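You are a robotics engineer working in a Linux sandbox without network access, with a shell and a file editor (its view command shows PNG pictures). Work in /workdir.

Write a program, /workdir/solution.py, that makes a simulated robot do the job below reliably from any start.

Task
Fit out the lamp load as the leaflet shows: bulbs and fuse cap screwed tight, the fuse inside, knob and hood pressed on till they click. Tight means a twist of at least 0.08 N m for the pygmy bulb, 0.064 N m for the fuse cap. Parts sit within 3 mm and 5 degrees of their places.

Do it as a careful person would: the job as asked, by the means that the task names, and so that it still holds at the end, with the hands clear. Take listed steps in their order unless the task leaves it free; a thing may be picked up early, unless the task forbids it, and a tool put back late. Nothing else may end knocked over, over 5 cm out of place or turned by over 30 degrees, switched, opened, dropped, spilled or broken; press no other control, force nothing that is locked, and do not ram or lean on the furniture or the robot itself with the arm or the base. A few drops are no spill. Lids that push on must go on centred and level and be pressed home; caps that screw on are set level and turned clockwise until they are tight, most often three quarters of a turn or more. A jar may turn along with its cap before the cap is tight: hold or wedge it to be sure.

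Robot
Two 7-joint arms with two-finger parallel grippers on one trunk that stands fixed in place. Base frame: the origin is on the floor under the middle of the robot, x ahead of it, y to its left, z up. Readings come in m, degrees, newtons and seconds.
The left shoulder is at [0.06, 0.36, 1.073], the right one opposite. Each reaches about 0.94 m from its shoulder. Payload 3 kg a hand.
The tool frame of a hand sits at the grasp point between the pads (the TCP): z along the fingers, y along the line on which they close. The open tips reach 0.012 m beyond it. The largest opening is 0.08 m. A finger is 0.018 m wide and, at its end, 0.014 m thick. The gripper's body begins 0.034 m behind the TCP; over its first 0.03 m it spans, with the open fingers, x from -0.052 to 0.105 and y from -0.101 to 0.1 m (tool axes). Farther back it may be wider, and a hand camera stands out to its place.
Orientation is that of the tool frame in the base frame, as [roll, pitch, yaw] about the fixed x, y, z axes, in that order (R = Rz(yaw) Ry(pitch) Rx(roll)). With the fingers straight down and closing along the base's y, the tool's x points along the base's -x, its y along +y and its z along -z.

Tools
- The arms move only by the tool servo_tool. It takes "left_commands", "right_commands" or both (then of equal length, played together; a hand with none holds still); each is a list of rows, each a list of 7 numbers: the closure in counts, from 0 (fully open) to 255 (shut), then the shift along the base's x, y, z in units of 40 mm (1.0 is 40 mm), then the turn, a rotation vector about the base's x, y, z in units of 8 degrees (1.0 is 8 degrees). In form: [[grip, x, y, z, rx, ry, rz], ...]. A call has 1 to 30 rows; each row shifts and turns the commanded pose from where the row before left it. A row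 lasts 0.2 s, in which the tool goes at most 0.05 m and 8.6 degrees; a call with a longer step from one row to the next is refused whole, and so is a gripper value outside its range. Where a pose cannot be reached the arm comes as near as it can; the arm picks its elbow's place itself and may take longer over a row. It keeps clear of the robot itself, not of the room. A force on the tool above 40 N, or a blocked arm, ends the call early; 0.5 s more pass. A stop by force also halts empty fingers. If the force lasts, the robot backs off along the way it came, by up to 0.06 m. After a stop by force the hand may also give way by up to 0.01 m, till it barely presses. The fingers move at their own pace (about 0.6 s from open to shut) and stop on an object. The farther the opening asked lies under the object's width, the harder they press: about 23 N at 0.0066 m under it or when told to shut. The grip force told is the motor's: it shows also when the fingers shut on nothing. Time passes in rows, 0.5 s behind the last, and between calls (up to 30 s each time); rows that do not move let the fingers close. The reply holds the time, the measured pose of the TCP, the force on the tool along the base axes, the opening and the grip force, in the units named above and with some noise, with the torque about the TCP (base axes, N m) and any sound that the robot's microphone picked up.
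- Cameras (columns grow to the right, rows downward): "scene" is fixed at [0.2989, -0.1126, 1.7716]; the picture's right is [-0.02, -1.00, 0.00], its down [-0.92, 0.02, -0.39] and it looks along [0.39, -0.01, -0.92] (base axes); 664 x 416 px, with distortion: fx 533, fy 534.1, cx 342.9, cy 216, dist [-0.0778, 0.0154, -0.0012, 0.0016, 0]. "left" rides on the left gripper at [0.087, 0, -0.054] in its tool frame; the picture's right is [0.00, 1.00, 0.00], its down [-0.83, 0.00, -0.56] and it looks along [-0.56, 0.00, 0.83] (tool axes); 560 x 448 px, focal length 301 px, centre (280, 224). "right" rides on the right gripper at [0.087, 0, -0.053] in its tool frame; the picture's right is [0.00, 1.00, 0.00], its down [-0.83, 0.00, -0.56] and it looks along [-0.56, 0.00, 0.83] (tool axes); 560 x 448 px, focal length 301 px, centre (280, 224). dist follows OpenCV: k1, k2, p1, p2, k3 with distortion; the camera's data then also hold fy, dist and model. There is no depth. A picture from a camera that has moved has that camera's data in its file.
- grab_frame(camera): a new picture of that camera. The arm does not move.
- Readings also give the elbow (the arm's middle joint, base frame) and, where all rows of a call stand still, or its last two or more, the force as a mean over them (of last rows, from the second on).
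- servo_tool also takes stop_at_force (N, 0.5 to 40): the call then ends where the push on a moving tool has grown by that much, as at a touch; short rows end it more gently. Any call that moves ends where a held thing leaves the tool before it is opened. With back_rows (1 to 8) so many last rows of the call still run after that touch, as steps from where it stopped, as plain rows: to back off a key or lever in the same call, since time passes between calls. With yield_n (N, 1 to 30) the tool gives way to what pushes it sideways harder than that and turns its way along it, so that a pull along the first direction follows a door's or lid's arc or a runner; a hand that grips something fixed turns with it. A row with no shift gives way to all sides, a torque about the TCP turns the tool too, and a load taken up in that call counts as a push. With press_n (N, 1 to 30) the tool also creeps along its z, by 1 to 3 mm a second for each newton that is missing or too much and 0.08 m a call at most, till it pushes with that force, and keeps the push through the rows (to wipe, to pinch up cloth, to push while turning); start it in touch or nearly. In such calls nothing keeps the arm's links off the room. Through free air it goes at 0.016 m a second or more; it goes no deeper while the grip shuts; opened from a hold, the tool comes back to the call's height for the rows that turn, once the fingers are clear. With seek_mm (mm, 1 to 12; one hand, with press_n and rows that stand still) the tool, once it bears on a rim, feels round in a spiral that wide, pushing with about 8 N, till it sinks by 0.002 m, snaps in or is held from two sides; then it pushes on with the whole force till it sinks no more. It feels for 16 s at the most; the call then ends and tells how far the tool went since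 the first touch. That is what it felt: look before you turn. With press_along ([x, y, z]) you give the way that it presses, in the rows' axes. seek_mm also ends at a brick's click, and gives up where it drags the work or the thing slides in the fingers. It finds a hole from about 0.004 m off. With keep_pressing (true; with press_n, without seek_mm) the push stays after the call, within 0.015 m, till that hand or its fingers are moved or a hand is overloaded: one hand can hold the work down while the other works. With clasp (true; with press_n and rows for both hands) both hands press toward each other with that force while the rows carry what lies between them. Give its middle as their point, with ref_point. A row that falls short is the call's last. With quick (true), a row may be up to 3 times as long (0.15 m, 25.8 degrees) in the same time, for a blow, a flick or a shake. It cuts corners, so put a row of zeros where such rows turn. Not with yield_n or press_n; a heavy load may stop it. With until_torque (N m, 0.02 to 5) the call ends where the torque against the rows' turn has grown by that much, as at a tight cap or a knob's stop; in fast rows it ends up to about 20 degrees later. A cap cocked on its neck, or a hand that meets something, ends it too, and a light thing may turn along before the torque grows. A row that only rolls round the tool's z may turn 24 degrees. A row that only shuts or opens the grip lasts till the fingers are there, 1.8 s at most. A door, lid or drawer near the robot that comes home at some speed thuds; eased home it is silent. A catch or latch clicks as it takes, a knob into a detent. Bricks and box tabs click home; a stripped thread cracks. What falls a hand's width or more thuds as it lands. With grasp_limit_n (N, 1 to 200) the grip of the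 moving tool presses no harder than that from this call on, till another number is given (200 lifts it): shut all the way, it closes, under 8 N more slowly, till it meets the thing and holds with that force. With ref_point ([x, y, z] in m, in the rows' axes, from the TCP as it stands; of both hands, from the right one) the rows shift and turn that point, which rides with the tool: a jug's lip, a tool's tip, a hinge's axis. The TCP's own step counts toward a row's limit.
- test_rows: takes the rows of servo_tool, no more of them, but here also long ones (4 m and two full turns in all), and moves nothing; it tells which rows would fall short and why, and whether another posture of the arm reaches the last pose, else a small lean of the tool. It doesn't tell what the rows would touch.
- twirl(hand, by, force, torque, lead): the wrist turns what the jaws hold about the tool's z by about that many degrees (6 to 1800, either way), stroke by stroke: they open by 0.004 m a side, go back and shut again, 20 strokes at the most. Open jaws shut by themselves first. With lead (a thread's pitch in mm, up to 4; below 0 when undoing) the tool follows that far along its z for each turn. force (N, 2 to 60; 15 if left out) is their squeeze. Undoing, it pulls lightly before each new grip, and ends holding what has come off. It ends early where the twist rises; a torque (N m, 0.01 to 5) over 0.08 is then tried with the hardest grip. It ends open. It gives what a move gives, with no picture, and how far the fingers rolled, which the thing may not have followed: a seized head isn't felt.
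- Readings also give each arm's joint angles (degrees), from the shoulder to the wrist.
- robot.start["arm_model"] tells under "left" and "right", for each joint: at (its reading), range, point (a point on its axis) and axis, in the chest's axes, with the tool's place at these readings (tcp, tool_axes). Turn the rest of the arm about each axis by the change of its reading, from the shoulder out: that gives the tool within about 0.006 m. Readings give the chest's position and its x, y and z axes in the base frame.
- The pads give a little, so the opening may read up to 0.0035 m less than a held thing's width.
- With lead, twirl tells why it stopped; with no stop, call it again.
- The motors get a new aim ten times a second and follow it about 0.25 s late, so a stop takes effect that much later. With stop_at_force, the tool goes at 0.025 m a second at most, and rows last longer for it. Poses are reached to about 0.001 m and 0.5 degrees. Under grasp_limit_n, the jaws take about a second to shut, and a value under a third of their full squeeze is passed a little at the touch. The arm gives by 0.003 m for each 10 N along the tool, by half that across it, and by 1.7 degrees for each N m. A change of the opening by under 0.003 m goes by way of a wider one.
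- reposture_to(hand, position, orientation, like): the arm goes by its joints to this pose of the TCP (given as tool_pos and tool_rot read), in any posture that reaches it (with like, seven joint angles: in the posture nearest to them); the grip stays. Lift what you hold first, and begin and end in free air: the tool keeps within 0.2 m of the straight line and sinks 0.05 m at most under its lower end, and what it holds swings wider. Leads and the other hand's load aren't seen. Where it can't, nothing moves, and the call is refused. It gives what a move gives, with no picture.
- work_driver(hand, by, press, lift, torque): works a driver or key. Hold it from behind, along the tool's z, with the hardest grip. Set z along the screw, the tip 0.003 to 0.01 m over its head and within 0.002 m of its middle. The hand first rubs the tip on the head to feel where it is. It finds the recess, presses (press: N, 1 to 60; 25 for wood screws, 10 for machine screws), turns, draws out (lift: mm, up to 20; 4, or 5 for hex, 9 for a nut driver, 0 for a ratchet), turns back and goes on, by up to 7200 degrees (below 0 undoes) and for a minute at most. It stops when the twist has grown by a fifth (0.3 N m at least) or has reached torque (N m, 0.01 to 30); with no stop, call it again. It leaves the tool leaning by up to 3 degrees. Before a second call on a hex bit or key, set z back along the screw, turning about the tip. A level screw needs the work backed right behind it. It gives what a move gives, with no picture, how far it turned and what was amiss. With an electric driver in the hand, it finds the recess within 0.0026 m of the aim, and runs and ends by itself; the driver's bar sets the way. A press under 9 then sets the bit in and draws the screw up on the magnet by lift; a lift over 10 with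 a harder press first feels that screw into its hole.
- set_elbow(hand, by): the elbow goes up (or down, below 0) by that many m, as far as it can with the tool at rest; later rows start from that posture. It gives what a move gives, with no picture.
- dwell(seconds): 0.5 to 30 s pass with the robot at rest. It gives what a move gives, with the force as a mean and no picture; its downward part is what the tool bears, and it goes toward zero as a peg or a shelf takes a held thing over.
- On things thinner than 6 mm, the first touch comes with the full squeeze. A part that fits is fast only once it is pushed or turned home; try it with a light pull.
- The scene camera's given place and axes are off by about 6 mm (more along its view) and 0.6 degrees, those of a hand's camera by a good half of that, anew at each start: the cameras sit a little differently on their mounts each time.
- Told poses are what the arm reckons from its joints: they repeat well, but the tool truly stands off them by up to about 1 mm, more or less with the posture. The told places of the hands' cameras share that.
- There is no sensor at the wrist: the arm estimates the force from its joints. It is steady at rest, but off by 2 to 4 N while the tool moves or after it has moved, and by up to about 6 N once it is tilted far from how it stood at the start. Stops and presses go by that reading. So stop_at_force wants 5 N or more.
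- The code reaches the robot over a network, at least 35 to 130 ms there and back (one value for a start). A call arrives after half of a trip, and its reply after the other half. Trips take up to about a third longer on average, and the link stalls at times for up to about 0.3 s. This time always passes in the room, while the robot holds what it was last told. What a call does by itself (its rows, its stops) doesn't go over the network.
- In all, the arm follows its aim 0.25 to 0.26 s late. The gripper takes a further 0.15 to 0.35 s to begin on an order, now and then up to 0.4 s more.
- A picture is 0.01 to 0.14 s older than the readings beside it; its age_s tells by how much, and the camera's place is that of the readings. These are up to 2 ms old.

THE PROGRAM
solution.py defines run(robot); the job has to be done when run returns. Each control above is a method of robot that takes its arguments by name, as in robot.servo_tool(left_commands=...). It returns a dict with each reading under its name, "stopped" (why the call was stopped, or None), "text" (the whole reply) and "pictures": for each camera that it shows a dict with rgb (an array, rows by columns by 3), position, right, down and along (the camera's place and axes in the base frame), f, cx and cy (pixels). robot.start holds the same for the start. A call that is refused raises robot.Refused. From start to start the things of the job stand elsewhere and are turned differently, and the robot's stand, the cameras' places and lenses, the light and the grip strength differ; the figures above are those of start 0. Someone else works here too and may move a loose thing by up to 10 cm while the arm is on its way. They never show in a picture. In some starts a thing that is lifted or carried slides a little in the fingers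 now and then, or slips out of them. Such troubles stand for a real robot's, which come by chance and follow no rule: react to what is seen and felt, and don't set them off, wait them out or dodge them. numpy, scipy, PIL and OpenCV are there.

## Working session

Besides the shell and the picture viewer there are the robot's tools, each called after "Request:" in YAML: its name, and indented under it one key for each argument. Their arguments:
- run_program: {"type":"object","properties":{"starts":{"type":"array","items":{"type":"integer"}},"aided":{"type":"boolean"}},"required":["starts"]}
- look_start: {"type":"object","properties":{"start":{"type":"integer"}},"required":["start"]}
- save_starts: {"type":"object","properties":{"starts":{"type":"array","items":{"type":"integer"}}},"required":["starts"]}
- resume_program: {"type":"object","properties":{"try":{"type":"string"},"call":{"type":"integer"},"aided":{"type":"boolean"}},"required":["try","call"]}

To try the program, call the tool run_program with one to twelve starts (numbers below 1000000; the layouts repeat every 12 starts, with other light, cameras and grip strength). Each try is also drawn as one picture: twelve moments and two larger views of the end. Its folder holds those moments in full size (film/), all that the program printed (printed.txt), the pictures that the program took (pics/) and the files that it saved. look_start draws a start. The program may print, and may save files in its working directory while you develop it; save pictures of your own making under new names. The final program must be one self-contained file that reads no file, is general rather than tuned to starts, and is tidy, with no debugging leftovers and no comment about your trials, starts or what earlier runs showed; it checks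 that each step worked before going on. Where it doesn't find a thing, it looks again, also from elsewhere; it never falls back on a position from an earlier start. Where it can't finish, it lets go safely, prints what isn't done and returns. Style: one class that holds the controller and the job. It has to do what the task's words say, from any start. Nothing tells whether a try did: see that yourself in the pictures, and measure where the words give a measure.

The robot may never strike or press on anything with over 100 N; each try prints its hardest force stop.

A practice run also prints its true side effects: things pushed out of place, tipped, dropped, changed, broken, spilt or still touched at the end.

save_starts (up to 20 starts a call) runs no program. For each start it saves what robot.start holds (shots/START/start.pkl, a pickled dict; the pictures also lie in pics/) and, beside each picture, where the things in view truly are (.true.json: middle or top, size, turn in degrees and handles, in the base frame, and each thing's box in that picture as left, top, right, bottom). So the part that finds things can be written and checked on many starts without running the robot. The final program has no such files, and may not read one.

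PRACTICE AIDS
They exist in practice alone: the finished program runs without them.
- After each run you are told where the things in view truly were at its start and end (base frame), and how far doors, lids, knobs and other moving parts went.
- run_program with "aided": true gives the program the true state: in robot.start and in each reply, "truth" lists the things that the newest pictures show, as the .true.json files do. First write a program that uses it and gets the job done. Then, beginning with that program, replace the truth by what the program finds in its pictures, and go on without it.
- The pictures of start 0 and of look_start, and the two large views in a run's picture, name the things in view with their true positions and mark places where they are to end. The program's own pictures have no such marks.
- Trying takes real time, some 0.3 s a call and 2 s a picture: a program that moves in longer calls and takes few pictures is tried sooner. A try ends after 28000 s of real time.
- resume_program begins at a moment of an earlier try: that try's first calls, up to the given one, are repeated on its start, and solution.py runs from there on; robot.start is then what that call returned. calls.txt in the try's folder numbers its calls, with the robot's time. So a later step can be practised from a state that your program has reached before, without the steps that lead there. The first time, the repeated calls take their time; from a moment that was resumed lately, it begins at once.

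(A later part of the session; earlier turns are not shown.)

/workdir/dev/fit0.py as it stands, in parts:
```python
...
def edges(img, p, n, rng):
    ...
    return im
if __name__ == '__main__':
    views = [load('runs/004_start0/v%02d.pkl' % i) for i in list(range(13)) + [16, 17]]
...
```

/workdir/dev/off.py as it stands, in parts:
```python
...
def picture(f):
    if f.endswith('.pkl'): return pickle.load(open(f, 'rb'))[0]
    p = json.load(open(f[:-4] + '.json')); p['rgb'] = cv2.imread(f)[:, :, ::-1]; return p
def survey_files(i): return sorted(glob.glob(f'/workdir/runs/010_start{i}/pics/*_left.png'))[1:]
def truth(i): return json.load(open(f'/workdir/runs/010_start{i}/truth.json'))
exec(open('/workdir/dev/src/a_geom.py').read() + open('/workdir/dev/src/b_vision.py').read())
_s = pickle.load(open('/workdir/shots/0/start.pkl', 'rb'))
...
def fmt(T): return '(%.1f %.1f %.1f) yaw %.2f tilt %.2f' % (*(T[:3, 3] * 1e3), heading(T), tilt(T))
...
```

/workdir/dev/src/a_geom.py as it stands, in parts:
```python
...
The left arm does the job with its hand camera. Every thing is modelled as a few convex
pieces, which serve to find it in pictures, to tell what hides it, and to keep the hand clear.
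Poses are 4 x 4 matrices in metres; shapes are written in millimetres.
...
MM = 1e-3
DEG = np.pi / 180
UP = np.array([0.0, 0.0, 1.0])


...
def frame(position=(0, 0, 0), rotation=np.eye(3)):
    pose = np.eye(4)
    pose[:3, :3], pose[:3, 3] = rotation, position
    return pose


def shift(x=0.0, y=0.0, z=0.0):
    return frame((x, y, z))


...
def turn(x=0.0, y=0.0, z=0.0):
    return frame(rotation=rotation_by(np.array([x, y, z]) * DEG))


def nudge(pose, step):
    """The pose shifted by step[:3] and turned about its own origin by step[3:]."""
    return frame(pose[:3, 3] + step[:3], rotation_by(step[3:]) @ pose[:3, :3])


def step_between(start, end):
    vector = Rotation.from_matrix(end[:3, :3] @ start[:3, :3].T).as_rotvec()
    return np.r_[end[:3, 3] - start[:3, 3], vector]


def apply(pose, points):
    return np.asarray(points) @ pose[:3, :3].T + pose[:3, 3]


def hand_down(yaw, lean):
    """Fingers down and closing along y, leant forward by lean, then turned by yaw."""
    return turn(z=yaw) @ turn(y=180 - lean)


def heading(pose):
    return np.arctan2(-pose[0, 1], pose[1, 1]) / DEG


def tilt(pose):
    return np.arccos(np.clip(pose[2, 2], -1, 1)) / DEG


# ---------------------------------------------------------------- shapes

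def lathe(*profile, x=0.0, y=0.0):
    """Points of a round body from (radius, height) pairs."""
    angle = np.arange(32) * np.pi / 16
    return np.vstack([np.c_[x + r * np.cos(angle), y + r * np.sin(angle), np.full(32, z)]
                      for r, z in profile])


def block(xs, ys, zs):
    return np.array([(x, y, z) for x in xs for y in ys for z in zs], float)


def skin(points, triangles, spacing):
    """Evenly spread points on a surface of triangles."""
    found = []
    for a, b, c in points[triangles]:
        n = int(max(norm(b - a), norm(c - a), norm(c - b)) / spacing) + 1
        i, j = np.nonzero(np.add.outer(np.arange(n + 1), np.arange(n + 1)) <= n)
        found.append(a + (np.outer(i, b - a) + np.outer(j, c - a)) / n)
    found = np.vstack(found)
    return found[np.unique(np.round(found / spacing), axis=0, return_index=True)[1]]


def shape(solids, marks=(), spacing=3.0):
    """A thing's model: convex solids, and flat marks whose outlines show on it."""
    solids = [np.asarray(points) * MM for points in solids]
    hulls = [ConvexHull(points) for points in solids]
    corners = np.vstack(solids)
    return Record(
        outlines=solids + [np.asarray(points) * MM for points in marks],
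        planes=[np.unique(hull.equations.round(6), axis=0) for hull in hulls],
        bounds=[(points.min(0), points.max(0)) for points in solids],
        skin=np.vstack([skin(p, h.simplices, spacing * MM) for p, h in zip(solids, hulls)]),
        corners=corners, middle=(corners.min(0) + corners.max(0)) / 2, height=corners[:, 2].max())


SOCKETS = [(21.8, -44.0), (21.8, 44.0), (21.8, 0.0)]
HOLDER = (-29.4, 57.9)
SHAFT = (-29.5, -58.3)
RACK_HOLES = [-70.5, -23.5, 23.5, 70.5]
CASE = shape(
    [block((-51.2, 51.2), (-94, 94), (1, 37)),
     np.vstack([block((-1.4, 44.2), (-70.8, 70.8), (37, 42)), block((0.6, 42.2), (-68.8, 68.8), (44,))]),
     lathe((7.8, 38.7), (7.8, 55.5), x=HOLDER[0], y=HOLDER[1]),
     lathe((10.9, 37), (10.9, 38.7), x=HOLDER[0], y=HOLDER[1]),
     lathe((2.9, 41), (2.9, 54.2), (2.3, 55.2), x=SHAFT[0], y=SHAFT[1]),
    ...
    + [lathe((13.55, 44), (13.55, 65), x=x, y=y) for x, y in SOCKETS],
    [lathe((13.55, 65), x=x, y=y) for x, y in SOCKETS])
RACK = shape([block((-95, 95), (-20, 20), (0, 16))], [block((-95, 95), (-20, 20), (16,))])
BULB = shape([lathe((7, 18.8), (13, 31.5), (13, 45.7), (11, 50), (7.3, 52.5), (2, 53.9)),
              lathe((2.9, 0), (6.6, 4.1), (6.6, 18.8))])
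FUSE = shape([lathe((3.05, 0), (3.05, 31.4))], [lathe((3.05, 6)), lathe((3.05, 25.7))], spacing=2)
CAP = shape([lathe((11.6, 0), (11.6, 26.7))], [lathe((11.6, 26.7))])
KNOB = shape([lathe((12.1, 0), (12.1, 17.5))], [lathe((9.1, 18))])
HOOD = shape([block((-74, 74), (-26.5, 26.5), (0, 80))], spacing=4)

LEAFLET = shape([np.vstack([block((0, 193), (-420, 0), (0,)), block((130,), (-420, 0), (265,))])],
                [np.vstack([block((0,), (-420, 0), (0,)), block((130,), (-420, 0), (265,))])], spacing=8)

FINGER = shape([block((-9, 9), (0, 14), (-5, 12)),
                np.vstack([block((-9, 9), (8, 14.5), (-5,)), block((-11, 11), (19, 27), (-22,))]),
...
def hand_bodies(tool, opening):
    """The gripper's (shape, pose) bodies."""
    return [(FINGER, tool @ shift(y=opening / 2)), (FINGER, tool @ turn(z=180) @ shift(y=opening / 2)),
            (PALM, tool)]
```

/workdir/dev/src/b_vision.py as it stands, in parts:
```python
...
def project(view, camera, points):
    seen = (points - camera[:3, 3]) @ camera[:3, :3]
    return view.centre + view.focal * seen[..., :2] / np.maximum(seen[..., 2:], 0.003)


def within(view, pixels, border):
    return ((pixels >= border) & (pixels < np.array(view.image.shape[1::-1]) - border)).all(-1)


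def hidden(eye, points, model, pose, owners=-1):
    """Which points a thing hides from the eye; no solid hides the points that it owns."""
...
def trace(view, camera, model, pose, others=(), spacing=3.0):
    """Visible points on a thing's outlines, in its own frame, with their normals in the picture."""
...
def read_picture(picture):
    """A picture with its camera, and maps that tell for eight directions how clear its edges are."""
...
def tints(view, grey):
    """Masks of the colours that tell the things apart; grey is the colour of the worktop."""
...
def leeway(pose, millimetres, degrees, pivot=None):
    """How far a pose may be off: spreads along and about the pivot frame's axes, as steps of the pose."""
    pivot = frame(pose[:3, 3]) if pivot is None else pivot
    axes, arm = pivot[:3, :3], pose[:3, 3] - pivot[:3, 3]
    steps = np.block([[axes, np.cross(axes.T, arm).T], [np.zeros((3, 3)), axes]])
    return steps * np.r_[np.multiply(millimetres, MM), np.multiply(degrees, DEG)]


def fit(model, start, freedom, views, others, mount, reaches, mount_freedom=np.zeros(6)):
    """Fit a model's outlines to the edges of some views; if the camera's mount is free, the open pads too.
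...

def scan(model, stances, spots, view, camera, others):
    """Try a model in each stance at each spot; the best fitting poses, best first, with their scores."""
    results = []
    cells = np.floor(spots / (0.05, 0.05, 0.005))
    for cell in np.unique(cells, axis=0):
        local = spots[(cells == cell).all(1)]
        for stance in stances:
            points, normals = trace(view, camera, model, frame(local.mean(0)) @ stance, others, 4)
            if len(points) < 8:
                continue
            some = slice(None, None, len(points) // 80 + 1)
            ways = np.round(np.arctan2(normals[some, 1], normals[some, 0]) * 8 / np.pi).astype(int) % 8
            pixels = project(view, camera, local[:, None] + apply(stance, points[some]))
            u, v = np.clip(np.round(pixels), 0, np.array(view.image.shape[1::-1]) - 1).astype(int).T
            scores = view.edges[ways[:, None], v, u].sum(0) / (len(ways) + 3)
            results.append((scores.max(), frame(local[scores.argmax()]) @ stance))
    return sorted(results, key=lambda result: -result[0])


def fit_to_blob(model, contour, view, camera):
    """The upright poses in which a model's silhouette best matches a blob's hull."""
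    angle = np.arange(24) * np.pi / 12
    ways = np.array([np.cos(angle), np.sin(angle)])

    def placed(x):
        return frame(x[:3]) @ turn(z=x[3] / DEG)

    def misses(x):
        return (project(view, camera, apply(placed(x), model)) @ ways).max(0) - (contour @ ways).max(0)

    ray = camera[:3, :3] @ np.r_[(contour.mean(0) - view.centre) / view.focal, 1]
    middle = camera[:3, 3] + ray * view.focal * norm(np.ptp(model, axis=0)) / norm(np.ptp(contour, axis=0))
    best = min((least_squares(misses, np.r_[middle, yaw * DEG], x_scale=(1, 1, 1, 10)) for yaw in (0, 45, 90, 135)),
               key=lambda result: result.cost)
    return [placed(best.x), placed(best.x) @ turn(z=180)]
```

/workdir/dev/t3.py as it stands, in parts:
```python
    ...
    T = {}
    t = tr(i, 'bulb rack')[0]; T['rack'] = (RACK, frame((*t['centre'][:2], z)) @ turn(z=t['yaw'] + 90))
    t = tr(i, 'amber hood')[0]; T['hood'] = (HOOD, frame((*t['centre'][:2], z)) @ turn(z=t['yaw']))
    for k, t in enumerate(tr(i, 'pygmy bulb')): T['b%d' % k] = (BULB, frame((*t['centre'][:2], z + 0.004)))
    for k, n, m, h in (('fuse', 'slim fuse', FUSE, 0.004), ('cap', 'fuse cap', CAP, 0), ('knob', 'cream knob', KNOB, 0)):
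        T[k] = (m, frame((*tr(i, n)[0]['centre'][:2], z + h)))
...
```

```bash
cd /workdir/dev/src; python3 - <<'E'
s=open('a_geom.py').read()
a=s.index('LEAFLET = ')
b=s.index('FINGER = ')
s=s[:a].rstrip('\n')+'''
LEAFLET = shape([np.vstack([block((0, 3), (-420, 0), (0,)), block((140, 143), (-420, 0), (265,))]),
                 block((0, 193), (-420, 0), (0, 1.5))], spacing=8)

'''+s[b:]
s=s.replace("    [lathe((13.55, 65), x=x, y=y) for x, y in SOCKETS])","    [lathe((13.55, 65), x=x, y=y) for x, y in SOCKETS], spacing=4)")
s=s.replace("[block((-95, 95), (-20, 20), (16,))])","[block((-95, 95), (-20, 20), (16,))], spacing=4)")
s=s.replace("corners=corners, middle=(corners.min(0) + corners.max(0)) / 2, height=corners[:, 2].max())","corners=corners, middle=(corners.min(0) + corners.max(0)) / 2, size=np.ptp(corners, axis=0))")
s=s.replace('''def tilt(pose):
    return np.arccos(np.clip(pose[2, 2], -1, 1)) / DEG
''','''def tilt(pose):
    return np.arccos(np.clip(pose[2, 2], -1, 1)) / DEG


def upright(pose, height):
    return shift(pose[0, 3], pose[1, 3], height) @ turn(z=heading(pose))


def wrist_heading(tool):
    """The tool's heading, counted within the span that the last joint can turn."""
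    return (heading(tool) - 110) % 360 - 250


def path_between(start, end, pace):
    """Poses from start to end, at most pace apart, that swing the wrist the way it can go."""
    first, last = wrist_heading(start), wrist_heading(end)
    lean = step_between(turn(z=-first) @ frame(rotation=start[:3, :3]), turn(z=-last) @ frame(rotation=end[:3, :3]))
    way = end[:3, 3] - start[:3, 3]
    count = int(max(norm(way) / pace, np.hypot(last - first, norm(lean) / DEG) / 8)) + 1
    return [frame(start[:3, 3] + share * way) @ turn(z=first + share * (last - first))
            @ nudge(turn(z=-first) @ frame(rotation=start[:3, :3]), share * lean)
            for share in np.arange(1, count + 1) / count]


def grid(*spans, step):
    """All points, step apart, within the given (low, high) spans."""
    axes = [np.linspace(low, high, int((high - low) / step) // 2 * 2 + 1) if high - low >= 2 * step
            else [(low + high) / 2] for low, high in spans]
    return np.stack(np.meshgrid(*axes), -1).reshape(-1, len(spans))
''')
s+='''

def gap(bodies, points, floor, enough):
    """The room between (shape, pose) bodies and some points or the floor, up to enough."""
    for model, pose in bodies:
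        corners = apply(pose, model.corners)
        enough = min(enough, corners[:, 2].min() - floor)
        local = points[points[:, 2] > corners[:, 2].min() - enough]
        local = apply(inv(pose), local[((local > corners.min(0) - enough) & (local < corners.max(0) + enough)).all(1)])
        for planes, (low, high) in zip(model.planes, model.bounds):
            if enough <= 0:
                return 0.0
            near = local[((local > low - enough) & (local < high + enough)).all(1)]
            enough = (near @ planes[:, :3].T + planes[:, 3]).max(1).min(initial=enough)
    return max(enough, 0.0)
'''
s=s.replace("UP = np.array([0.0, 0.0, 1.0])\n","")
open('a_geom.py','w').write(s)

s=open('b_vision.py').read()
a=s.index('def scan');b=s.index('def fit_to_blob')
s=s[:a]+'''def scan(model, stances, spots, views, others, mount):
    """Try a model in each stance at each spot; gives the poses that match the edges best, best first."""
    results = []
    cells = np.floor((spots - spots.min(0, initial=9)) / (0.05, 0.05, 0.03))
    for cell, stance in product(np.unique(cells, axis=0), stances):
        local = spots[(cells == cell).all(1)]
        scores, count = np.zeros(len(local)), 0
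        for view in views:
            camera = view.camera @ mount
            points, normals = trace(view, camera, model, frame(local.mean(0)) @ stance, view.fingers + others, 4)
            some = slice(None, None, len(points) // 60 + 1)
            ways = np.round(np.arctan2(normals[some, 1], normals[some, 0]) * 8 / np.pi).astype(int) % 8
            pixels = project(view, camera, local[:, None] + apply(stance, points[some]))
            u, v = np.clip(np.round(pixels), 0, np.array(view.image.shape[1::-1]) - 1).astype(int).T
            scores += view.edges[ways[:, None], v, u].sum(0)
            count += len(ways)
        results.append((scores.max() / (count + 4 * len(views)), frame(local[scores.argmax()]) @ stance))
    return [pose for _, pose in sorted(results, key=lambda result: -result[0])]


'''+s[b:]
open('b_vision.py','w').write(s)
E
cat > c_job.py <<'E'


# ---------------------------------------------------------------- the job

def kind(name, model, tint, width, holds, squeeze, clear, mouth, rest, home, pitch=0.0):
    """A kind of part, from millimetres.

    holds are the heights at which it may be gripped. The other heights are those of its foot over
    the worktop: clear of all beneath, at the mouth of its seat, set in, and screwed or pressed home.
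    """
    return dict(name=name, model=model, tint=tint, squeeze=squeeze, holds=np.multiply(holds, MM), width=width * MM,
                clear=clear * MM, mouth=mouth * MM, rest=rest * MM, home=home * MM, pitch=pitch * MM)


BULB_KIND = kind('bulb', BULB, 'pale', 25.4, (44, 41), 12, clear=65, mouth=65, rest=56, home=49, pitch=2.82)
FUSE_KIND = kind('fuse', FUSE, 'plain', 6, (31,), 12, clear=55.5, mouth=55.5, rest=40, home=39)
CAP_KIND = kind('fuse cap', CAP, 'red', 23.5, (24, 21), 12, clear=71, mouth=55.5, rest=50, home=47, pitch=1.5)
KNOB_KIND = kind('knob', KNOB, 'pale', 24, (17.5, 19), 200, clear=55.2, mouth=55.2, rest=41, home=41)
HOOD_KIND = kind('hood', HOOD, 'brown', 53, (70,), 200, clear=103, mouth=44, rest=37, home=37)

OPEN = 0.08
REACH = 0.707
WORK_AREA = ((-0.19, 0.19), (-0.23, 0.23))
VIEWPOINTS = [((-0.045, -0.01, 0.02), 0.42, 0, -5), ((-0.02, 0.06, 0.035), 0.28, 35, 0),
              ((0, 0, 0.035), 0.21, -20, 22), ((0, 0, 0.035), 0.22, -90, 10), ((-0.03, -0.09, 0.035), 0.32, -50, 0)]


class LampLoadFitter:
    """Drives the left arm through the leaflet's steps and keeps track of where everything is."""

    def __init__(self, robot):
        self.robot = robot
        self.reply = robot.start
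        self.aim = self.measured()
        self.opening = OPEN
        self.clicked = False
        self.shoulder = np.add(robot.start['chest position'], robot.start['arm_model']['left']['point'][0])
        self.eye = inv(self.aim) @ read_picture(robot.start['pictures']['left']).camera
        self.mount = np.eye(4)
        self.origin = None
        self.floor = -np.inf
        self.grey = None

        def thing(**facts):
            return Record(parent=None, local=None, level=None, done=False, **facts)

        self.hand = thing(name='hand')
        self.case = thing(name='case', model=CASE, tint='blue')
        self.rack = thing(name='rack', model=RACK, tint='brown')
        self.leaflet = thing(name='leaflet', model=LEAFLET, tint=None)
        self.bulbs = [thing(**BULB_KIND) for _ in SOCKETS]
        self.fuse = thing(seat=HOLDER, **FUSE_KIND)
        self.cap = thing(seat=HOLDER, **CAP_KIND)
        self.knob = thing(seat=SHAFT, **KNOB_KIND)
        self.hood = thing(seat=(21.4, 0.0), **HOOD_KIND)
        self.parts = [*self.bulbs, self.fuse, self.cap, self.knob, self.hood]
        self.things = [self.case, self.rack, self.hood, self.leaflet, *self.parts[:-1]]

    # ------------------------------------------------------------ where things are

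    def pose_of(self, thing):
        return thing.local if thing.parent is None else self.pose_of(thing.parent) @ thing.local

    def put(self, thing, pose, parent=None):
        thing.parent = parent
        thing.local = pose if parent is None else inv(self.pose_of(parent)) @ pose

    def seat_of(self, part, height):
        return self.case.local @ shift(part.seat[0] * MM, part.seat[1] * MM, height) @ turn(z=-90)

    def located(self, *but):
        return [thing for thing in self.things if thing.local is not None and not any(thing is b for b in but)]

    def screens(self, thing):
        """The bodies that can hide a thing from the camera."""
        return [(other.model, self.pose_of(other)) for other in self.located(thing, self.hood, self.leaflet)]

    def obstacles(self, *but):
        return np.vstack([np.zeros((0, 3))] + [apply(self.pose_of(thing), thing.model.skin)
                                               for thing in self.located(*but) if thing.parent is not self.hand])

    def load(self):
        return [part for part in self.parts if part.parent is self.hand]

    # ------------------------------------------------------------ moving

    def measured(self, side='left'):
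        rotation = Rotation.from_euler('xyz', self.reply[f'{side}_tool_rot'], degrees=True)
        return frame(self.reply[f'{side}_tool_pos'], rotation.as_matrix())

    def row(self, step=np.zeros(6)):
        return [round(255 * (1 - self.opening / OPEN)), *step[:3] / 0.04, *step[3:] / DEG / 8]

    def rows_to(self, goal, pace):
        rows = []
        for pose in path_between(self.aim, goal, pace):
            rows.append(self.row(step_between(self.aim, pose)))
            self.aim = pose
        return rows

    def play(self, rows, **options):
        """Play rows on the left arm; False if something stopped them."""
        for first in range(0, len(rows), 30):
            self.reply = self.robot.servo_tool(left_commands=rows[first:first + 30], **options)
            self.clicked |= any(line.startswith('heard') and ('snap' in line or 'click' in line)
                                for line in self.reply['text'].splitlines())
            self.hand.local = self.measured()
            if self.reply['stopped']:
                self.aim = self.measured()
                return False
        return True

    def move(self, goal, pace=0.01, **options):
        return self.play(self.rows_to(goal, pace) + [self.row()], **options)

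    def settle(self, goal):
        """Go to a pose close by and take out what the arm lacks of it."""
        self.move(goal, 0.004)
        miss = step_between(self.measured(), goal)
        if norm(miss[:3]) > 0.35 * MM or norm(miss[3:]) > 0.35 * DEG:
            self.aim = self.measured()
            self.move(goal, 0.004)

    def lower(self, goal, pace, force):
        """Go on to the goal until something resists twice; gives how far above the goal the hand ends."""
        for _ in range(2):
            if self.play(self.rows_to(goal, pace), stop_at_force=force) or self.push() > 0.6 * force:
                break
        return self.measured()[2, 3] - goal[2, 3]

    def push(self):
        return self.reply['left_contact_force'][2]

    def set_fingers(self, opening, **options):
        self.opening = opening
        self.play([self.row()], **options)

    def travel(self, goal, opening=None):
        """Go to a pose in free air by the lowest way that is clear; False if stopped on the way."""
        points = self.obstacles()
        width = max(self.reply['left_grip_width'], opening or 0)
        pace = 0.03 if self.load() else 0.045

        def is_clear(tool):
            bodies = hand_bodies(tool, width) + [(part.model, tool @ part.local) for part in self.load()]
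            return gap(bodies, points, self.floor, 9 * MM) > 8 * MM

        for height in min(self.aim[2, 3], goal[2, 3]) + np.arange(0, 0.3, 0.01):
            start, end = (shift(z=max(0, height - pose[2, 3])) @ pose for pose in (self.aim, goal))
            if all(is_clear(tool) for tool in [start, *path_between(start, end, 0.012)]):
                break
        else:
            raise RuntimeError('there is no clear way for the hand')
        rows = self.rows_to(start, 0.015) + [self.row()] if height > self.aim[2, 3] else []
        self.opening = self.opening if opening is None else opening
        rows += self.rows_to(end, pace) + [self.row()]
        if height > goal[2, 3]:
            rows += self.rows_to(goal, 0.015) + [self.row()]
        return self.play(rows + [self.row()])

    def park_right_hand(self):
        way = self.shoulder * (1, -1, 1) + (0.39, -0.04, 0.01) - self.measured('right')[:3, 3]
        count = int(norm(way) / 0.045) + 1
        self.robot.servo_tool(right_commands=[[0, *way / count / 0.04, 0, 0, 0]] * count)

    # ------------------------------------------------------------ looking

    def look(self):
        view = read_picture(self.robot.grab_frame(camera='left')['pictures']['left'])
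        view.tool = self.hand.local = view.camera @ inv(self.eye)
        view.fingers = hand_bodies(view.tool, self.reply['left_grip_width'])[:2]
        return view

    def look_at(self, target, distance, yaw, lean):
        tool = hand_down(yaw, lean)
        tool[:3, 3] = target - apply(tool @ self.eye, (0, 0, distance))
        for _ in range(2):
            if self.travel(tool, OPEN):
                break
        return self.look()

    def look_round(self, viewpoints):
        return [self.look_at(self.origin + offset, *rest) for offset, *rest in viewpoints]

    def find_case(self):
        """Find the blue case, then measure it and the camera's mount from several sides."""
        for ahead, aside in ((0.7, -0.3), (0.65, -0.1), (0.6, -0.5), (0.55, -0.3)):
            view = self.look_at(self.shoulder + (ahead, aside, -0.3), 0.42, 0, -5)
            blue = tints(view, np.median(view.image.reshape(-1, 3), axis=0))['blue']
            blobs = cv2.findContours(blue.astype(np.uint8), cv2.RETR_EXTERNAL, cv2.CHAIN_APPROX_NONE)[0]
            fits = [fit(CASE, pose, leeway(pose, (10, 10, 20), (1, 1, 4)), [view], [], self.mount, (6, 4, 3, 2))
                    for blob in sorted(blobs, key=cv2.contourArea)[-3:] if cv2.contourArea(blob) > 1000
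                    for pose in fit_to_blob(CASE.outlines[0], blob[:, 0].astype(float), view, view.camera)]
            best = max(fits, key=lambda result: result.support * (result.seen > 100), default=None)
            if best and best.support > 0.65:
                break
        else:
            raise RuntimeError('the case was not found')
        pose = self.case.local = upright(best.pose, best.pose[2, 3])
        self.origin, self.floor = pose[:3, 3], pose[2, 3]
        views = [view] + self.look_round(VIEWPOINTS[1:])
        best = fit(CASE, pose, leeway(pose, (10, 10, 10), (0.1, 0.1, 3)), views, [], self.mount,
                   (20, 14, 10, 7, 5, 3, 2, 2), np.repeat([4 * MM, 0.6 * DEG], 3))
        if best.support < 0.6:
            raise RuntimeError('the case could not be measured')
        self.case.local, self.mount = best.pose, best.mount
        self.floor = self.case.level = best.pose[2, 3]
        u, v = project(view, view.camera, self.origin + grid(*WORK_AREA, (0, 0), step=0.01)).astype(int).T
        self.grey = np.median(view.image[v.clip(0, view.image.shape[0] - 1), u.clip(0, view.image.shape[1] - 1)], axis=0)
        return views

    def refine(self, thing, pose, views):
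        """Fit a thing that rests somewhere, starting close to its pose."""
        if thing.level is None:
            freedom = leeway(pose, (3, 3, 2), (8, 8, 8), frame(apply(pose, thing.model.middle)))
        else:
            sway = 1.0 if thing.level > self.floor else 0.15
            freedom = leeway(pose, (3, 3, 0.5), (sway, sway, 2))
        result = fit(thing.model, pose, freedom, views, self.screens(thing), self.mount, (4, 3, 2, 2))
        result.support *= result.seen / (result.seen + 3)
        return result

    def track(self, thing, views):
        """Follow a thing that should be about where it was; False if it isn't seen there."""
        if thing.local is None:
            return False
        pose = self.pose_of(thing)
        pose = pose if thing.level is None else upright(pose, thing.level)
        step = 2 * min(norm(view.camera[:3, 3] - pose[:3, 3]) / view.focal for view in views)
        spots = pose[:3, 3] + grid((-4 * MM, 4 * MM), (-4 * MM, 4 * MM), (0, 0), step=min(step, 2 * MM))
        guess = scan(thing.model, [frame(rotation=pose[:3, :3])], spots, views, self.screens(thing), self.mount)[0]
        best = max((self.refine(thing, start, views) for start in (pose, guess)), key=lambda result: result.support)
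        if best.support > 0.45:
            self.put(thing, best.pose, thing.parent)
        return best.support > 0.45

    def likely_places(self, thing, views):
        """Where to try a thing, the likeliest first: (spots, stances, what it would rest on)."""
        if thing is self.leaflet:
            spots = self.origin + grid((-0.2, 0.15), (-0.3, -0.18), (0, 0), step=3 * MM)
            yield spots * (1, 1, 0) + (0, 0, self.floor), [turn(z=yaw) for yaw in range(-9, 10, 3)], None
            return
        if thing.model in (BULB, FUSE) and self.rack.local is not None:
            for hole in RACK_HOLES:
                spot = apply(self.rack.local, [(hole * MM, 0, 0)]) * (1, 1, 0) + (0, 0, self.floor + 4 * MM)
                if all(norm(self.pose_of(other)[:3, 3] - spot) > 0.01 for other in self.located()):
                    yield spot, [np.eye(4)], self.rack
        spots = (self.origin + grid(*WORK_AREA, (0, 0), step=2.5 * MM)) * (1, 1, 0) + (0, 0, self.floor)
        votes = np.zeros(len(spots))
        for view in views:
            mask = cv2.dilate(tints(view, self.grey)[thing.tint].astype(np.uint8), np.ones((13, 13)))
            pixels = project(view, view.camera @ self.mount, spots + (0, 0, thing.model.middle[2]))
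            seen = within(view, pixels, 1)
            votes[seen] += mask[tuple(pixels[seen].astype(int).T[::-1])] - 0.6
        span = {id(CASE): 360, id(RACK): 180, id(HOOD): 180}.get(id(thing.model), 1)
        yield spots[votes > 0], [turn(z=yaw) for yaw in range(0, span, 4)], None

    def search(self, thing, views):
        """Look for a thing all over the work area."""
        thing.local = None
        for spots, stances, parent in self.likely_places(thing, views):
            tries = scan(thing.model, stances, spots, views, self.screens(thing), self.mount)[:5]
            thing.level = spots[0, 2] if tries else None
            best = max((self.refine(thing, pose, views) for pose in tries), key=lambda r: r.support, default=None)
            if best and best.support > 0.5:
                self.put(thing, best.pose, parent)
                return True
        return False

    def survey(self, views=None):
        """Bring the places of the loose things up to date; look from all sides if one has moved."""
        loose = [thing for thing in self.things if not thing.done]
        if views is None:
            views = self.look_round(VIEWPOINTS[:1])
            if all(self.track(thing, views) for thing in loose if thing is not self.leaflet):
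                return
            views += self.look_round(VIEWPOINTS[1:])
        missing = []
        for thing in loose:
            if thing.parent is not None and thing.parent.local is None or not self.track(thing, views):
                if thing.model in (CASE, RACK):
                    self.search(thing, views)
                else:
                    missing.append(thing)
        for thing in missing:
            thing.local = None
        for thing in missing:
            self.search(thing, views)
E
```

```text
(no output)
```

```bash
cd /workdir/dev/src; python3 - <<'E'
s=open('c_job.py').read()
s=s.replace('''    def located(self, *but):
        return [thing for thing in self.things if thing.local is not None and not any(thing is b for b in but)]
''','''    def is_located(self, thing):
        return thing.local is not None and (thing.parent is None or self.is_located(thing.parent))

    def located(self, *but):
        return [thing for thing in self.things if self.is_located(thing) and not any(thing is b for b in but)]
''')
s=s.replace('''        if thing.local is None:
            return False
        pose = self.pose_of(thing)''','''        if not self.is_located(thing):
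            return False
        pose = self.pose_of(thing)''')
s=s.replace("if thing.parent is not None and thing.parent.local is None or not self.track(thing, views):","if not self.track(thing, views):")
s=s.replace("if thing.model in (CASE, RACK):","if thing is self.case or thing is self.rack:")
s=s.replace("if thing.model in (BULB, FUSE) and","if thing.name in ('bulb', 'fuse') and")
s=s.replace("span = {id(CASE): 360, id(RACK): 180, id(HOOD): 180}.get(id(thing.model), 1)","span = dict(case=360, rack=180, hood=180).get(thing.name, 1)")
s=s.replace("sway = 1.0 if thing.level > self.floor else 0.15\n            freedom = leeway(pose, (3, 3, 0.5), (sway, sway, 2))","freedom = leeway(pose, (3, 3, 0.4), (0.15, 0.15, 2))")
s=s.replace("REACH = 0.707\n","REACH = 0.707\nROOMY = 6 * MM\n")
open('c_job.py','w').write(s)
E
cat > d_job.py <<'E'

    def track_in_hand(self, part, view):
        """Follow a held part, which may have slid between the pads; False if it isn't seen."""
        pose, others = self.pose_of(part), self.screens(part)
        freedom = leeway(pose, (0.3, 0.5, 0.3), (0.5, 0.5, 0.5), view.tool)
        best = fit(part.model, pose, freedom, [view], others, self.mount, (3, 2, 2))
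        if best.support < 0.6:
            stances = [frame(rotation=view.tool[:3, :3]) @ turn(y=pitch) @ part.local for pitch in range(-24, 25, 4)]
            spots = apply(view.tool, grid((-0.012, 0.012), (0, 0), (-0.012, 0.012), step=0.7 * MM))
            for guess in scan(part.model, stances, spots, [view], others, self.mount)[:4]:
                freedom = leeway(guess, (3, 0.5, 3), (1, 6, 1), view.tool)
                slid = fit(part.model, guess, freedom, [view], others, self.mount, (3, 2, 2))
                best = slid if slid.support > best.support + 0.08 else best
        if best.support > 0.35:
            self.put(part, best.pose, self.hand)
        return best.support > 0.35

    def height_in_seat(self, part, view, expected):
        """How high a part's foot stands in its seat, or None if the part isn't seen there."""
        self.track(self.case, [view])
        others = self.screens(part)
        spots = self.seat_of(part, expected)[:3, 3] + grid((0, 0), (0, 0), (-6 * MM, 6 * MM), step=0.5 * MM)
        stance = frame(rotation=self.seat_of(part, 0)[:3, :3])
        pose = scan(part.model, [stance], spots, [view], others, self.mount)[0]
        best = fit(part.model, pose, leeway(pose, (0.3, 0.3, 3), (1, 1, 0.5)), [view], others, self.mount, (3, 2, 2))
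        if best.support < 0.4:
            return None
        height = apply(inv(self.case.local), best.pose[:3, 3])[2]
        self.put(part, self.seat_of(part, height), self.case)
        return height

    # ------------------------------------------------------------ planning

    def awkwardness(self, tool):
        """How badly a pose suits the arm; infinite where the arm can't take it."""
        wrist = apply(tool, (0, 0, -0.207)) - self.shoulder
        along = wrist @ tool[:3, 2]
        stretch = np.hypot(along, norm(wrist - along * tool[:3, 2]) - 0.088)
        swing = wrist_heading(tool) - np.arctan2(wrist[1], wrist[0]) / DEG
        if stretch > REACH or not -198 < swing < 108:
            return np.inf
        return abs(swing) / 150 + 30 * max(stretch - 0.69, 0)

    def crowding(self, tool, opening, points):
        """How cramped the hand is at a pose and on the way down to it; infinite where it would touch."""
        room = ROOMY
        for lift in (0, 0.012, 0.025):
            room = gap(hand_bodies(shift(z=lift) @ tool, opening), points, self.floor, room)
            if room < 1.3 * MM:
                return np.inf
        return ROOMY / room - 1

    def best_turn(self, part, pose, grasp, opening, points):
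        """The best way round for a grasp on a part at some pose: (cost, spin about the part's axis)."""
        spins = (0, 180) if part is self.hood else range(0, 360, 10)
        middle = apply(pose, [part.model.middle])
        best = (np.inf, None)
        for cost, spin in sorted((self.awkwardness(pose @ turn(z=spin) @ grasp), spin) for spin in spins):
            if cost >= best[0]:
                break
            tool = pose @ turn(z=spin) @ grasp
            cost += self.crowding(tool, opening, points)
            cost += any(hidden(apply(tool, self.eye[:3, 3]), middle, *body)[0]
                        for body in self.screens(part) if body[0] is not CASE and body[0] is not RACK)
            best = min(best, (cost, spin), key=lambda option: option[0])
        return best

    def best_stroke(self, part, grasp, points):
        """The widest free swing for screwing with a grasp: (cost, first spin, degrees)."""
        spins = np.arange(160, -50, -4)
        tools = [self.seat_of(part, part.home) @ turn(z=spin) @ grasp for spin in spins]
        costs = np.array([self.awkwardness(tool) for tool in tools])
        for k in np.flatnonzero(np.isfinite(costs)):
            costs[k] += self.crowding(tools[k], part.width + 7 * MM, points)
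        return min((30 / count + 0.15 * costs[k:k + count + 1].max(), spins[k], 4 * count)
                   for count in range(5, 25) for k in range(len(spins) - count))

    def best_at_seat(self, part, grasp):
        points = self.obstacles(part)
        if part.pitch:
            return self.best_stroke(part, grasp, points)[:2]
        return self.best_turn(part, self.seat_of(part, part.home), grasp, part.width + 10 * MM, points)

    def grasps(self, part):
        """The grasps that may be used on a part, in its own frame, with their costs."""
        if part is self.hood:
            return [(abs(lean - 30) / 40 + aside / 0.04, shift(x=-aside, z=part.holds[0]) @ hand_down(0, lean))
                    for lean in range(25, 51, 5) for aside in (0.015, 0.025, 0.035, 0.045, 0.055)]
        return [(abs(lean - 18) / 40 + rank / 3, shift(z=hold) @ hand_down(0, lean))
                for lean in range(10, 41, 5) for rank, hold in enumerate(part.holds)]

    def plan_pick(self, part):
        """The grasp that suits both where a part is and where it goes, with its spin."""
        points = self.obstacles()
        best = (np.inf, None, None)
        for cost, grasp in sorted(self.grasps(part), key=lambda option: option[0]):
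            if cost >= best[0]:
                break
            here, spin = self.best_turn(part, self.pose_of(part), grasp, part.width + 14 * MM, points)
            if cost + here < best[0]:
                cost += here + self.best_at_seat(part, grasp)[0]
                best = min(best, (cost, grasp, spin), key=lambda option: option[0])
        if best[1] is None:
            raise RuntimeError(f'the {part.name} cannot be gripped where it is')
        return best[1:]

    # ------------------------------------------------------------ handling

    def holds(self, part):
        return abs(self.reply['left_grip_width'] - part.width) < 3.5 * MM and self.reply['left_grasp_force'] > 3

    def forget(self, part):
        part.parent = part.local = None

    def rise(self, height=0.045):
        self.move(shift(z=height) @ self.aim, 0.012)

    def pick(self, part):
        """Grip a loose part, looking at it on the way down; leaves it in the hand if that worked."""
        grasp, spin = self.plan_pick(part)
        opening = part.width + 14 * MM

        def tool(lift=0.0):
            return shift(z=lift) @ self.pose_of(part) @ turn(z=spin) @ grasp

        if not self.travel(tool(0.045), opening):
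            return
        views = [self.look()]
        if not self.track(part, views):
            return
        self.play(self.rows_to(tool(0.032), 0.007))
        if self.lower(tool(), 0.005, 8) < 2 * MM:
            self.play([self.row()])
            views.append(self.look())
            if self.track(part, views[1:]) and self.track(part, views):
                self.settle(tool())
                self.set_fingers(0, grasp_limit_n=part.squeeze)
                if self.holds(part):
                    held = inv(self.hand.local) @ self.pose_of(part) @ turn(z=spin)
                    part.parent, part.local = self.hand, shift(y=-held[1, 3]) @ held
                    return
                self.set_fingers(opening)
        self.rise()

    def set_in(self, part):
        """Carry the held part over its seat, line it up by sight and lower it in."""
        grasp = inv(part.local)
        cost, spin = self.best_at_seat(part, grasp)
        if cost == np.inf:
            raise RuntimeError(f'the {part.name} cannot be brought to its seat')

        def tool(height):
            return self.seat_of(part, height) @ turn(z=spin) @ inv(part.local)

        arrived = self.travel(tool(part.clear + 12 * MM))
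        for height in (part.clear + 4 * MM, part.mouth + 2.5 * MM, part.mouth + 2.5 * MM, part.mouth + 2.5 * MM):
            if not self.holds(part):
                return self.forget(part)
            view = self.look()
            if not (arrived and self.track_in_hand(part, view) and self.track(self.case, [view])):
                return
            slide = step_between(grasp, inv(part.local))
            if norm(slide[:3]) > 4 * MM or norm(slide[3:]) > 5 * DEG:
                return
            miss = step_between(self.seat_of(part, height), self.pose_of(part))
            if norm(miss[:2]) < 0.4 * MM and abs(miss[2]) < 2 * MM and height < part.mouth + 3 * MM:
                break
            self.settle(tool(height))
        depth = part.rest if part.pitch or part is self.fuse else part.mouth - 5 * MM
        short = self.lower(tool(depth), 1.5 * MM, 7)
        if not self.holds(part):
            return self.forget(part)
        if short > 2.5 * MM:
            return self.rise(0.02)
        if part.pitch:
            self.swing(part, self.best_stroke(part, grasp, self.obstacles(part))[2], part.pitch)
        elif part is not self.fuse:
            self.press(tool(part.home))
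        self.put(part, self.seat_of(part, apply(inv(self.case.local), self.pose_of(part)[:3, 3])[2]), self.case)
        self.set_fingers(part.width + 7 * MM)

    def swing(self, part, degrees, pitch, before=()):
        """Turn the hand clockwise about a part's seat, sinking with the thread; gives the twist at the end."""
        axis = frame(self.seat_of(part, 0)[:3, 3])
        end = shift(z=-pitch * degrees / 360) @ axis @ turn(z=-degrees) @ inv(axis) @ self.aim
        self.play([*before, *self.rows_to(end, 0.01)] + [self.row()] * 4)
        return self.reply['left_moment'][2]

    def screw(self, part):
        """Screw a part in, stroke by stroke, till it is down and the pads slip on it."""
        points = self.obstacles(part)
        plans = [(cost + self.best_stroke(part, grasp, points)[0], k) for k, (cost, grasp) in enumerate(self.grasps(part))]
        grasp = self.grasps(part)[min(plans)[1]][1]
        cost, spin, degrees = self.best_stroke(part, grasp, points)
        if cost == np.inf:
            raise RuntimeError(f'there is no room to turn the {part.name}')
        height, opening = part.local[2, 3], part.width + 7 * MM
        sink = part.pitch * degrees / 360

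        def tool(by=0):
            return self.seat_of(part, height) @ turn(z=spin - by) @ grasp

        change = step_between(self.aim, tool(degrees))
        if norm(change[:3]) > 2 * MM or norm(change[3:]) > 3 * DEG:
            self.rise(0.03)
            self.travel(shift(z=0.03) @ tool(), opening)
            self.lower(tool(), 0.005, 8)
        twists, firm, unseen = [], 0, 0
        for _ in range(int((part.rest - part.home) / sink * 1.5 + 720 / degrees)):
            self.opening = opening
            rows = [self.row()] + self.rows_to(tool(), 0.01)
            self.opening = 0
            twists.append(self.swing(part, degrees, part.pitch * (height > part.home), rows + [self.row()]))
            height, unseen = max(height - sink, part.home), unseen + degrees
            stiff = twists[-1] - np.median(twists[:5]) > 0.09
            if stiff or unseen > 270:
                height, unseen = self.height_in_seat(part, self.look(), height), 0
                if height is None:
                    break
            firm = firm + 1 if stiff else 0
            if firm >= 2:
                part.done = height < part.home + 1.2 * MM
                break
        self.set_fingers(opening)
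        self.rise()
        if not part.done:
            raise RuntimeError(f'the {part.name} does not screw tight')

    def press(self, goal):
        """Push down toward the goal and past it, till there is a click or the push is firm."""
        self.clicked = False
        self.play(self.rows_to(shift(z=2 * MM) @ goal, 1.5 * MM), stop_at_force=20)
        for _ in range(12):
            if self.clicked or self.push() > 24:
                break
            self.move(shift(z=-1.5 * MM) @ self.aim, 1.5 * MM)
        self.move(shift(z=max(self.push(), 0) * 0.2 * MM) @ self.aim)

    def check_seated(self, part):
        self.rise()
        height = self.height_in_seat(part, self.look(), part.home)
        part.done = height is not None and height < part.home + 1.5 * MM
        if not part.done:
            raise RuntimeError(f'the {part.name} is not home')

    def assemble(self, part):
        """Take one part through to its place, going back a step whenever one fails."""
        for _ in range(16):
            if part.parent is self.hand:
                self.set_in(part)
            elif part.parent is self.case and part.pitch:
                self.screw(part)
            elif part.parent is self.case:
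                self.check_seated(part)
            else:
                self.survey()
                if not self.is_located(part):
                    raise RuntimeError(f'the {part.name} was not found')
                self.pick(part)
            if part.done:
                return
        raise RuntimeError(f'the {part.name} could not be fitted')

    def withdraw(self):
        self.travel(shift(*self.shoulder + (0.5, -0.15, -0.03)) @ hand_down(0, 0), OPEN)

    def run(self):
        try:
            self.park_right_hand()
            self.survey(self.find_case())
            for seat in SOCKETS:
                bulb = min((bulb for bulb in self.bulbs if not bulb.done),
                           key=lambda bulb: self.pose_of(bulb)[0, 3] if self.is_located(bulb) else np.inf)
                bulb.seat = seat
                self.assemble(bulb)
            for part in (self.fuse, self.cap, self.knob, self.hood):
                self.assemble(part)
        except (RuntimeError, self.robot.Refused) as trouble:
            print(f'Stopped: {trouble}. Not done:', ', '.join(part.name for part in self.parts if not part.done))
        self.withdraw()


def run(robot):
    LampLoadFitter(robot).run()
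E
cat > z_debug.py <<'E'


# ================================================================ DEBUG (dev only)
import time as _time, pickle as _pickle, copy as _copy, json as _json
_LOG = open('log.txt', 'w')
def _f(T): return '(%.1f %.1f %.1f) h%.1f t%.1f' % (*(T[:3, 3] * 1e3), heading(T), tilt(T))
def _log(*a): print(*a, file=_LOG, flush=True)
_NAMES = {'bulb': 'pygmy bulb', 'fuse': 'slim fuse', 'fuse cap': 'fuse cap', 'knob': 'cream knob', 'hood': 'amber hood', 'case': 'lamp load case', 'rack': 'bulb rack', 'leaflet': 'leaflet'}
class _Robot:
    def __init__(s, r): s.r = r; s.start = r.start; s.Refused = r.Refused; s.n = 0; s.truth = []; s.t = 0; s.job = None
    def __getattr__(s, name):
        def call(**kw):
            o = getattr(s.r, name)(**kw); s.n += 1
            if 'truth' in o and name == 'grab_frame': s.truth = o['truth']
            if 'left_tool_pos' in o:
                s.t = o['t']
                extra = [l[:150] for l in o['text'].split('\n') if not l.startswith(('left', 'right', 'chest', 't:', 'stops so'))]
                _log('   #%d %.0fs %s%d' % (s.n, o['t'], name[:5], len(kw.get('left_commands', []))), {k: v for k, v in kw.items() if 'commands' not in k} or '',
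                     '(%.1f %.1f %.1f)' % tuple(np.array(o['left_tool_pos']) * 1e3), '%.0f/%.0f' % (o['left_tool_rot'][1], o['left_tool_rot'][2] % 360 - 180), 'F', *o['left_contact_force'], 'Mz', o['left_moment'][2], 'w%.1f' % (o['left_grip_width'] * 1e3), o['left_grasp_force'], 'j4', o['left_joint angles'][3], extra or '')
            else: _log('   #%d %s' % (s.n, name))
            return o
        return call
_fits = []
_fit = fit
def fit(*a, **k):
    r = _fit(*a, **k); _fits.append(r); return r
class _Debug(LampLoadFitter):
    def truth(s, thing):
        c = [t for t in s.robot.truth if t['name'] == _NAMES[thing.name]]
        if not c: return ''
        if not s.is_located(thing): return 'TRUE ' + str([(t['centre'], t['tilt']) for t in c])
        m = apply(s.pose_of(thing), thing.model.middle)
        t = min(c, key=lambda t: norm(np.array(t['centre']) - m))
        return 'err(%.1f %.1f %.1f) true yaw %s tilt %s' % (*((m - t['centre']) * 1e3), t['yaw'], t['tilt'])
    def save(s, tag):
        d = {k: v for k, v in s.__dict__.items() if k != 'robot'}
        d['reply'] = {k: v for k, v in d['reply'].items() if k != 'pictures'}
        ms = {id(v): k for k, v in globals().items() if k in ('CASE', 'RACK', 'BULB', 'FUSE', 'CAP', 'KNOB', 'HOOD', 'LEAFLET')}
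        class P(_pickle.Pickler):
            def persistent_id(self, o): return ms.get(id(o))
        P(open('state_%03d.pkl' % s.robot.n, 'wb')).dump(d)
    def restore(s, path):
        class U(_pickle.Unpickler):
            def persistent_load(self, k): return globals()[k]
        s.__dict__.update(U(open(path, 'rb')).load())
def _wrap(name, step):
    orig = getattr(LampLoadFitter, name, None)
    if orig is None: return
    def f(s, *a, **k):
        thing = a[0] if a and hasattr(a[0], 'name') else None
        if step:
            _log('>> %s %s #%d %.0fs wall %.0f' % (name, thing.name if thing else '', s.robot.n, s.robot.t, _time.time() - _T0)); s.save(name)
        del _fits[:]; t0 = _time.time()
        r = orig(s, *a, **k)
        if not step:
            _log(' %s %s ->' % (name, thing.name if thing else ''), round(r * 1e3, 2) if isinstance(r, float) else (r if isinstance(r, (bool, np.bool_)) or r is None else ''), ' '.join('%.2f/%d' % (x.support, x.seen) for x in _fits[:7]),
                 *([_f(s.pose_of(thing)) if s.is_located(thing) else 'LOST', ('inhand ' + _f(thing.local) if thing.parent is s.hand else ''), s.truth(thing)] if thing else []), 'cpu %.1f' % (_time.time() - t0) if _time.time() - t0 > 0.6 else '')
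        return r
    setattr(_Debug, name, f)
for _n in ('find_case', 'survey', 'pick', 'set_in', 'screw', 'press', 'check_seated', 'withdraw', 'push_home', 'put_down', 'unscrew'): _wrap(_n, True)
for _n in ('track', 'search', 'track_in_hand', 'height_in_seat', 'plan_pick'): _wrap(_n, False)
_T0 = _time.time()
def run(robot):
    job = _Debug(_Robot(robot))
    HOOK
    job.run()
    _log('END %.0fs wall %.0f' % (job.robot.t, _time.time() - _T0), [p.done for p in job.parts])
    print('t %.0f wall %.0f calls %d' % (job.robot.t, _time.time() - _T0, job.robot.n))
E
cat > ../build.sh <<'E'
#!/bin/bash
# build.sh [clean | hookfile]
cd /workdir/dev/src
cat a_geom.py b_vision.py c_job.py d_job.py > ../core.py
python3 - "$1" <<'P'
import sys, textwrap
core = open('../core.py').read(); arg = sys.argv[1]
if arg != 'clean':
    hook = textwrap.indent(open('/workdir/dev/' + arg).read(), '    ').strip() if arg else 'pass'
    core += open('z_debug.py').read().replace('HOOK', hook)
compile(core, 'solution.py', 'exec')
open('/workdir/solution.py', 'w').write(core)
P
E
chmod +x ../build.sh; ../build.sh; cd ..; cat > t6.py <<'E'
# offline: first survey and pick plans on the saved survey pictures
import sys, time, pickle, numpy as np
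from off import picture, survey_files, truth, fmt
import core; from core import *
class Fake:
    Refused = KeyError
    def __init__(s, i):
        s.start = pickle.load(open(f'/workdir/shots/{i}/start.pkl', 'rb')); s.f = survey_files(i); s.k = -1
    def servo_tool(s, **kw): return s.start
    def grab_frame(s, camera): s.k += 1; return {'pictures': {'left': picture(s.f[s.k % 5])}}
N = {'bulb': 'pygmy bulb', 'fuse': 'slim fuse', 'fuse cap': 'fuse cap', 'knob': 'cream knob', 'hood': 'amber hood', 'case': 'lamp load case', 'rack': 'bulb rack'}
def setup(i):
    j = LampLoadFitter(Fake(i)); views = j.find_case(); t0 = time.time(); j.survey(views); j.dt = time.time() - t0; j.views = views
    return j
if __name__ == '__main__':
  for i in map(int, sys.argv[1:]):
    j = setup(i); line = '%d %.1fs ' % (i, j.dt)
    for t in j.things:
        if not j.is_located(t): line += t.name + ' LOST; '; continue
        m = apply(j.pose_of(t), t.model.middle)
        if t.name == 'leaflet': line += 'leaflet ' + fmt(t.local)[:31] + ' %.2f; ' % j.refine(t, t.local, j.views).support; continue
        e = min(norm((np.array(x['centre']) - m)[:2]) for x in truth(i) if x['name'] == N[t.name])
        line += '%s %.1f; ' % (t.name, e * 1e3)
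    print(line); line = '   '
    j.bulbs.sort(key=lambda b: j.pose_of(b)[0, 3])
    for b, s in zip(j.bulbs, SOCKETS): b.seat = s
    for p in j.bulbs + [j.fuse, j.cap, j.knob, j.hood]:
        t0 = time.time()
        try:
            g, spin = j.plan_pick(p); tool = j.pose_of(p) @ turn(z=spin) @ g
            at = j.best_stroke(p, g, j.obstacles(p)) if p.pitch else j.best_at_seat(p, g)
            line += '%s L%.0f z%.0f x%.0f h%.0f c%.1f>%s c%.1f %.1fs| ' % (p.name[-4:], 180 - tilt(g), g[2, 3] * 1e3, g[0, 3] * 1e3, heading(tool), j.crowding(tool, p.width + .014, j.obstacles()), (at[1] - 90, *at[2:]), at[0], time.time() - t0)
        except RuntimeError as e: line += str(e)
        j.put(p, j.seat_of(p, p.home), j.case); p.done = True
    print(line.replace('np.int64', ''))
E
python3 t6.py 0 1 10
```

```text
0 22.5s case 0.4; rack 0.7; hood 0.8; leaflet (805.6 -174.8 741.1) yaw -0.02  0.66; bulb 0.4; bulb 0.5; bulb 0.6; fuse 0.4; fuse cap 0.8; knob 0.6; 
   bulb L20 z44 x0 h-10 c0.0>((22), 96) c1.4 0.6s| bulb L20 z44 x0 h-10 c0.0>((30), 96) c1.3 1.0s| bulb L20 z44 x0 h-10 c0.0>((-38), 52) c2.5 0.6s| fuse L10 z31 x0 h-10 c0.1>(30,) c2.2 0.5s|  cap L20 z24 x0 h-20 c0.0>((26), 96) c1.3 1.1s| knob L15 z19 x0 h-30 c0.1>(-10,) c0.1 0.6s| hood L30 z70 x-15 h11 c0.0>(-90,) c1.6 0.1s| 
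1 22.1s case 0.4; rack 0.7; hood 1.4; leaflet (805.9 -175.5 741.9) yaw 0.08 t 0.59; bulb 1.7; bulb 0.9; bulb 1.3; fuse 1.9; fuse cap 0.8; knob 0.9; 
   bulb L20 z44 x0 h-10 c0.0>((22), 96) c1.4 0.6s| bulb L20 z44 x0 h-10 c0.0>((30), 96) c1.3 1.1s| bulb L20 z44 x0 h-30 c0.0>((-38), 52) c2.5 0.6s| fuse L15 z31 x0 h-0 c0.4>(-50,) c2.5 0.3s|  cap L20 z24 x0 h-20 c0.0>((26), 96) c1.3 1.1s| knob L15 z19 x0 h-20 c0.1>(-10,) c0.1 0.6s| hood L30 z70 x-15 h5 c0.0>(-90,) c1.6 0.1s| 
10 23.3s case 0.3; rack 1.4; hood 0.2; leaflet (719.2 -169.6 738.9) yaw -0.29  0.59; bulb 0.5; bulb 0.7; bulb 1.4; fuse 0.4; fuse cap 1.0; knob 0.7; 
   bulb L20 z44 x0 h-10 c0.0>((22), 96) c1.4 0.6s| bulb L20 z44 x0 h-10 c0.0>((30), 96) c1.3 1.0s| bulb L20 z44 x0 h-10 c0.0>((-38), 52) c2.5 0.6s| fuse L10 z31 x0 h10 c0.2>(30,) c2.2 0.5s|  cap L20 z24 x0 h-20 c0.0>((26), 96) c1.3 1.2s| knob L15 z19 x0 h-30 c0.2>(-10,) c0.1 0.6s| hood L30 z70 x-55 h-1 c0.0>(-90,) c1.5 0.1s| 
```

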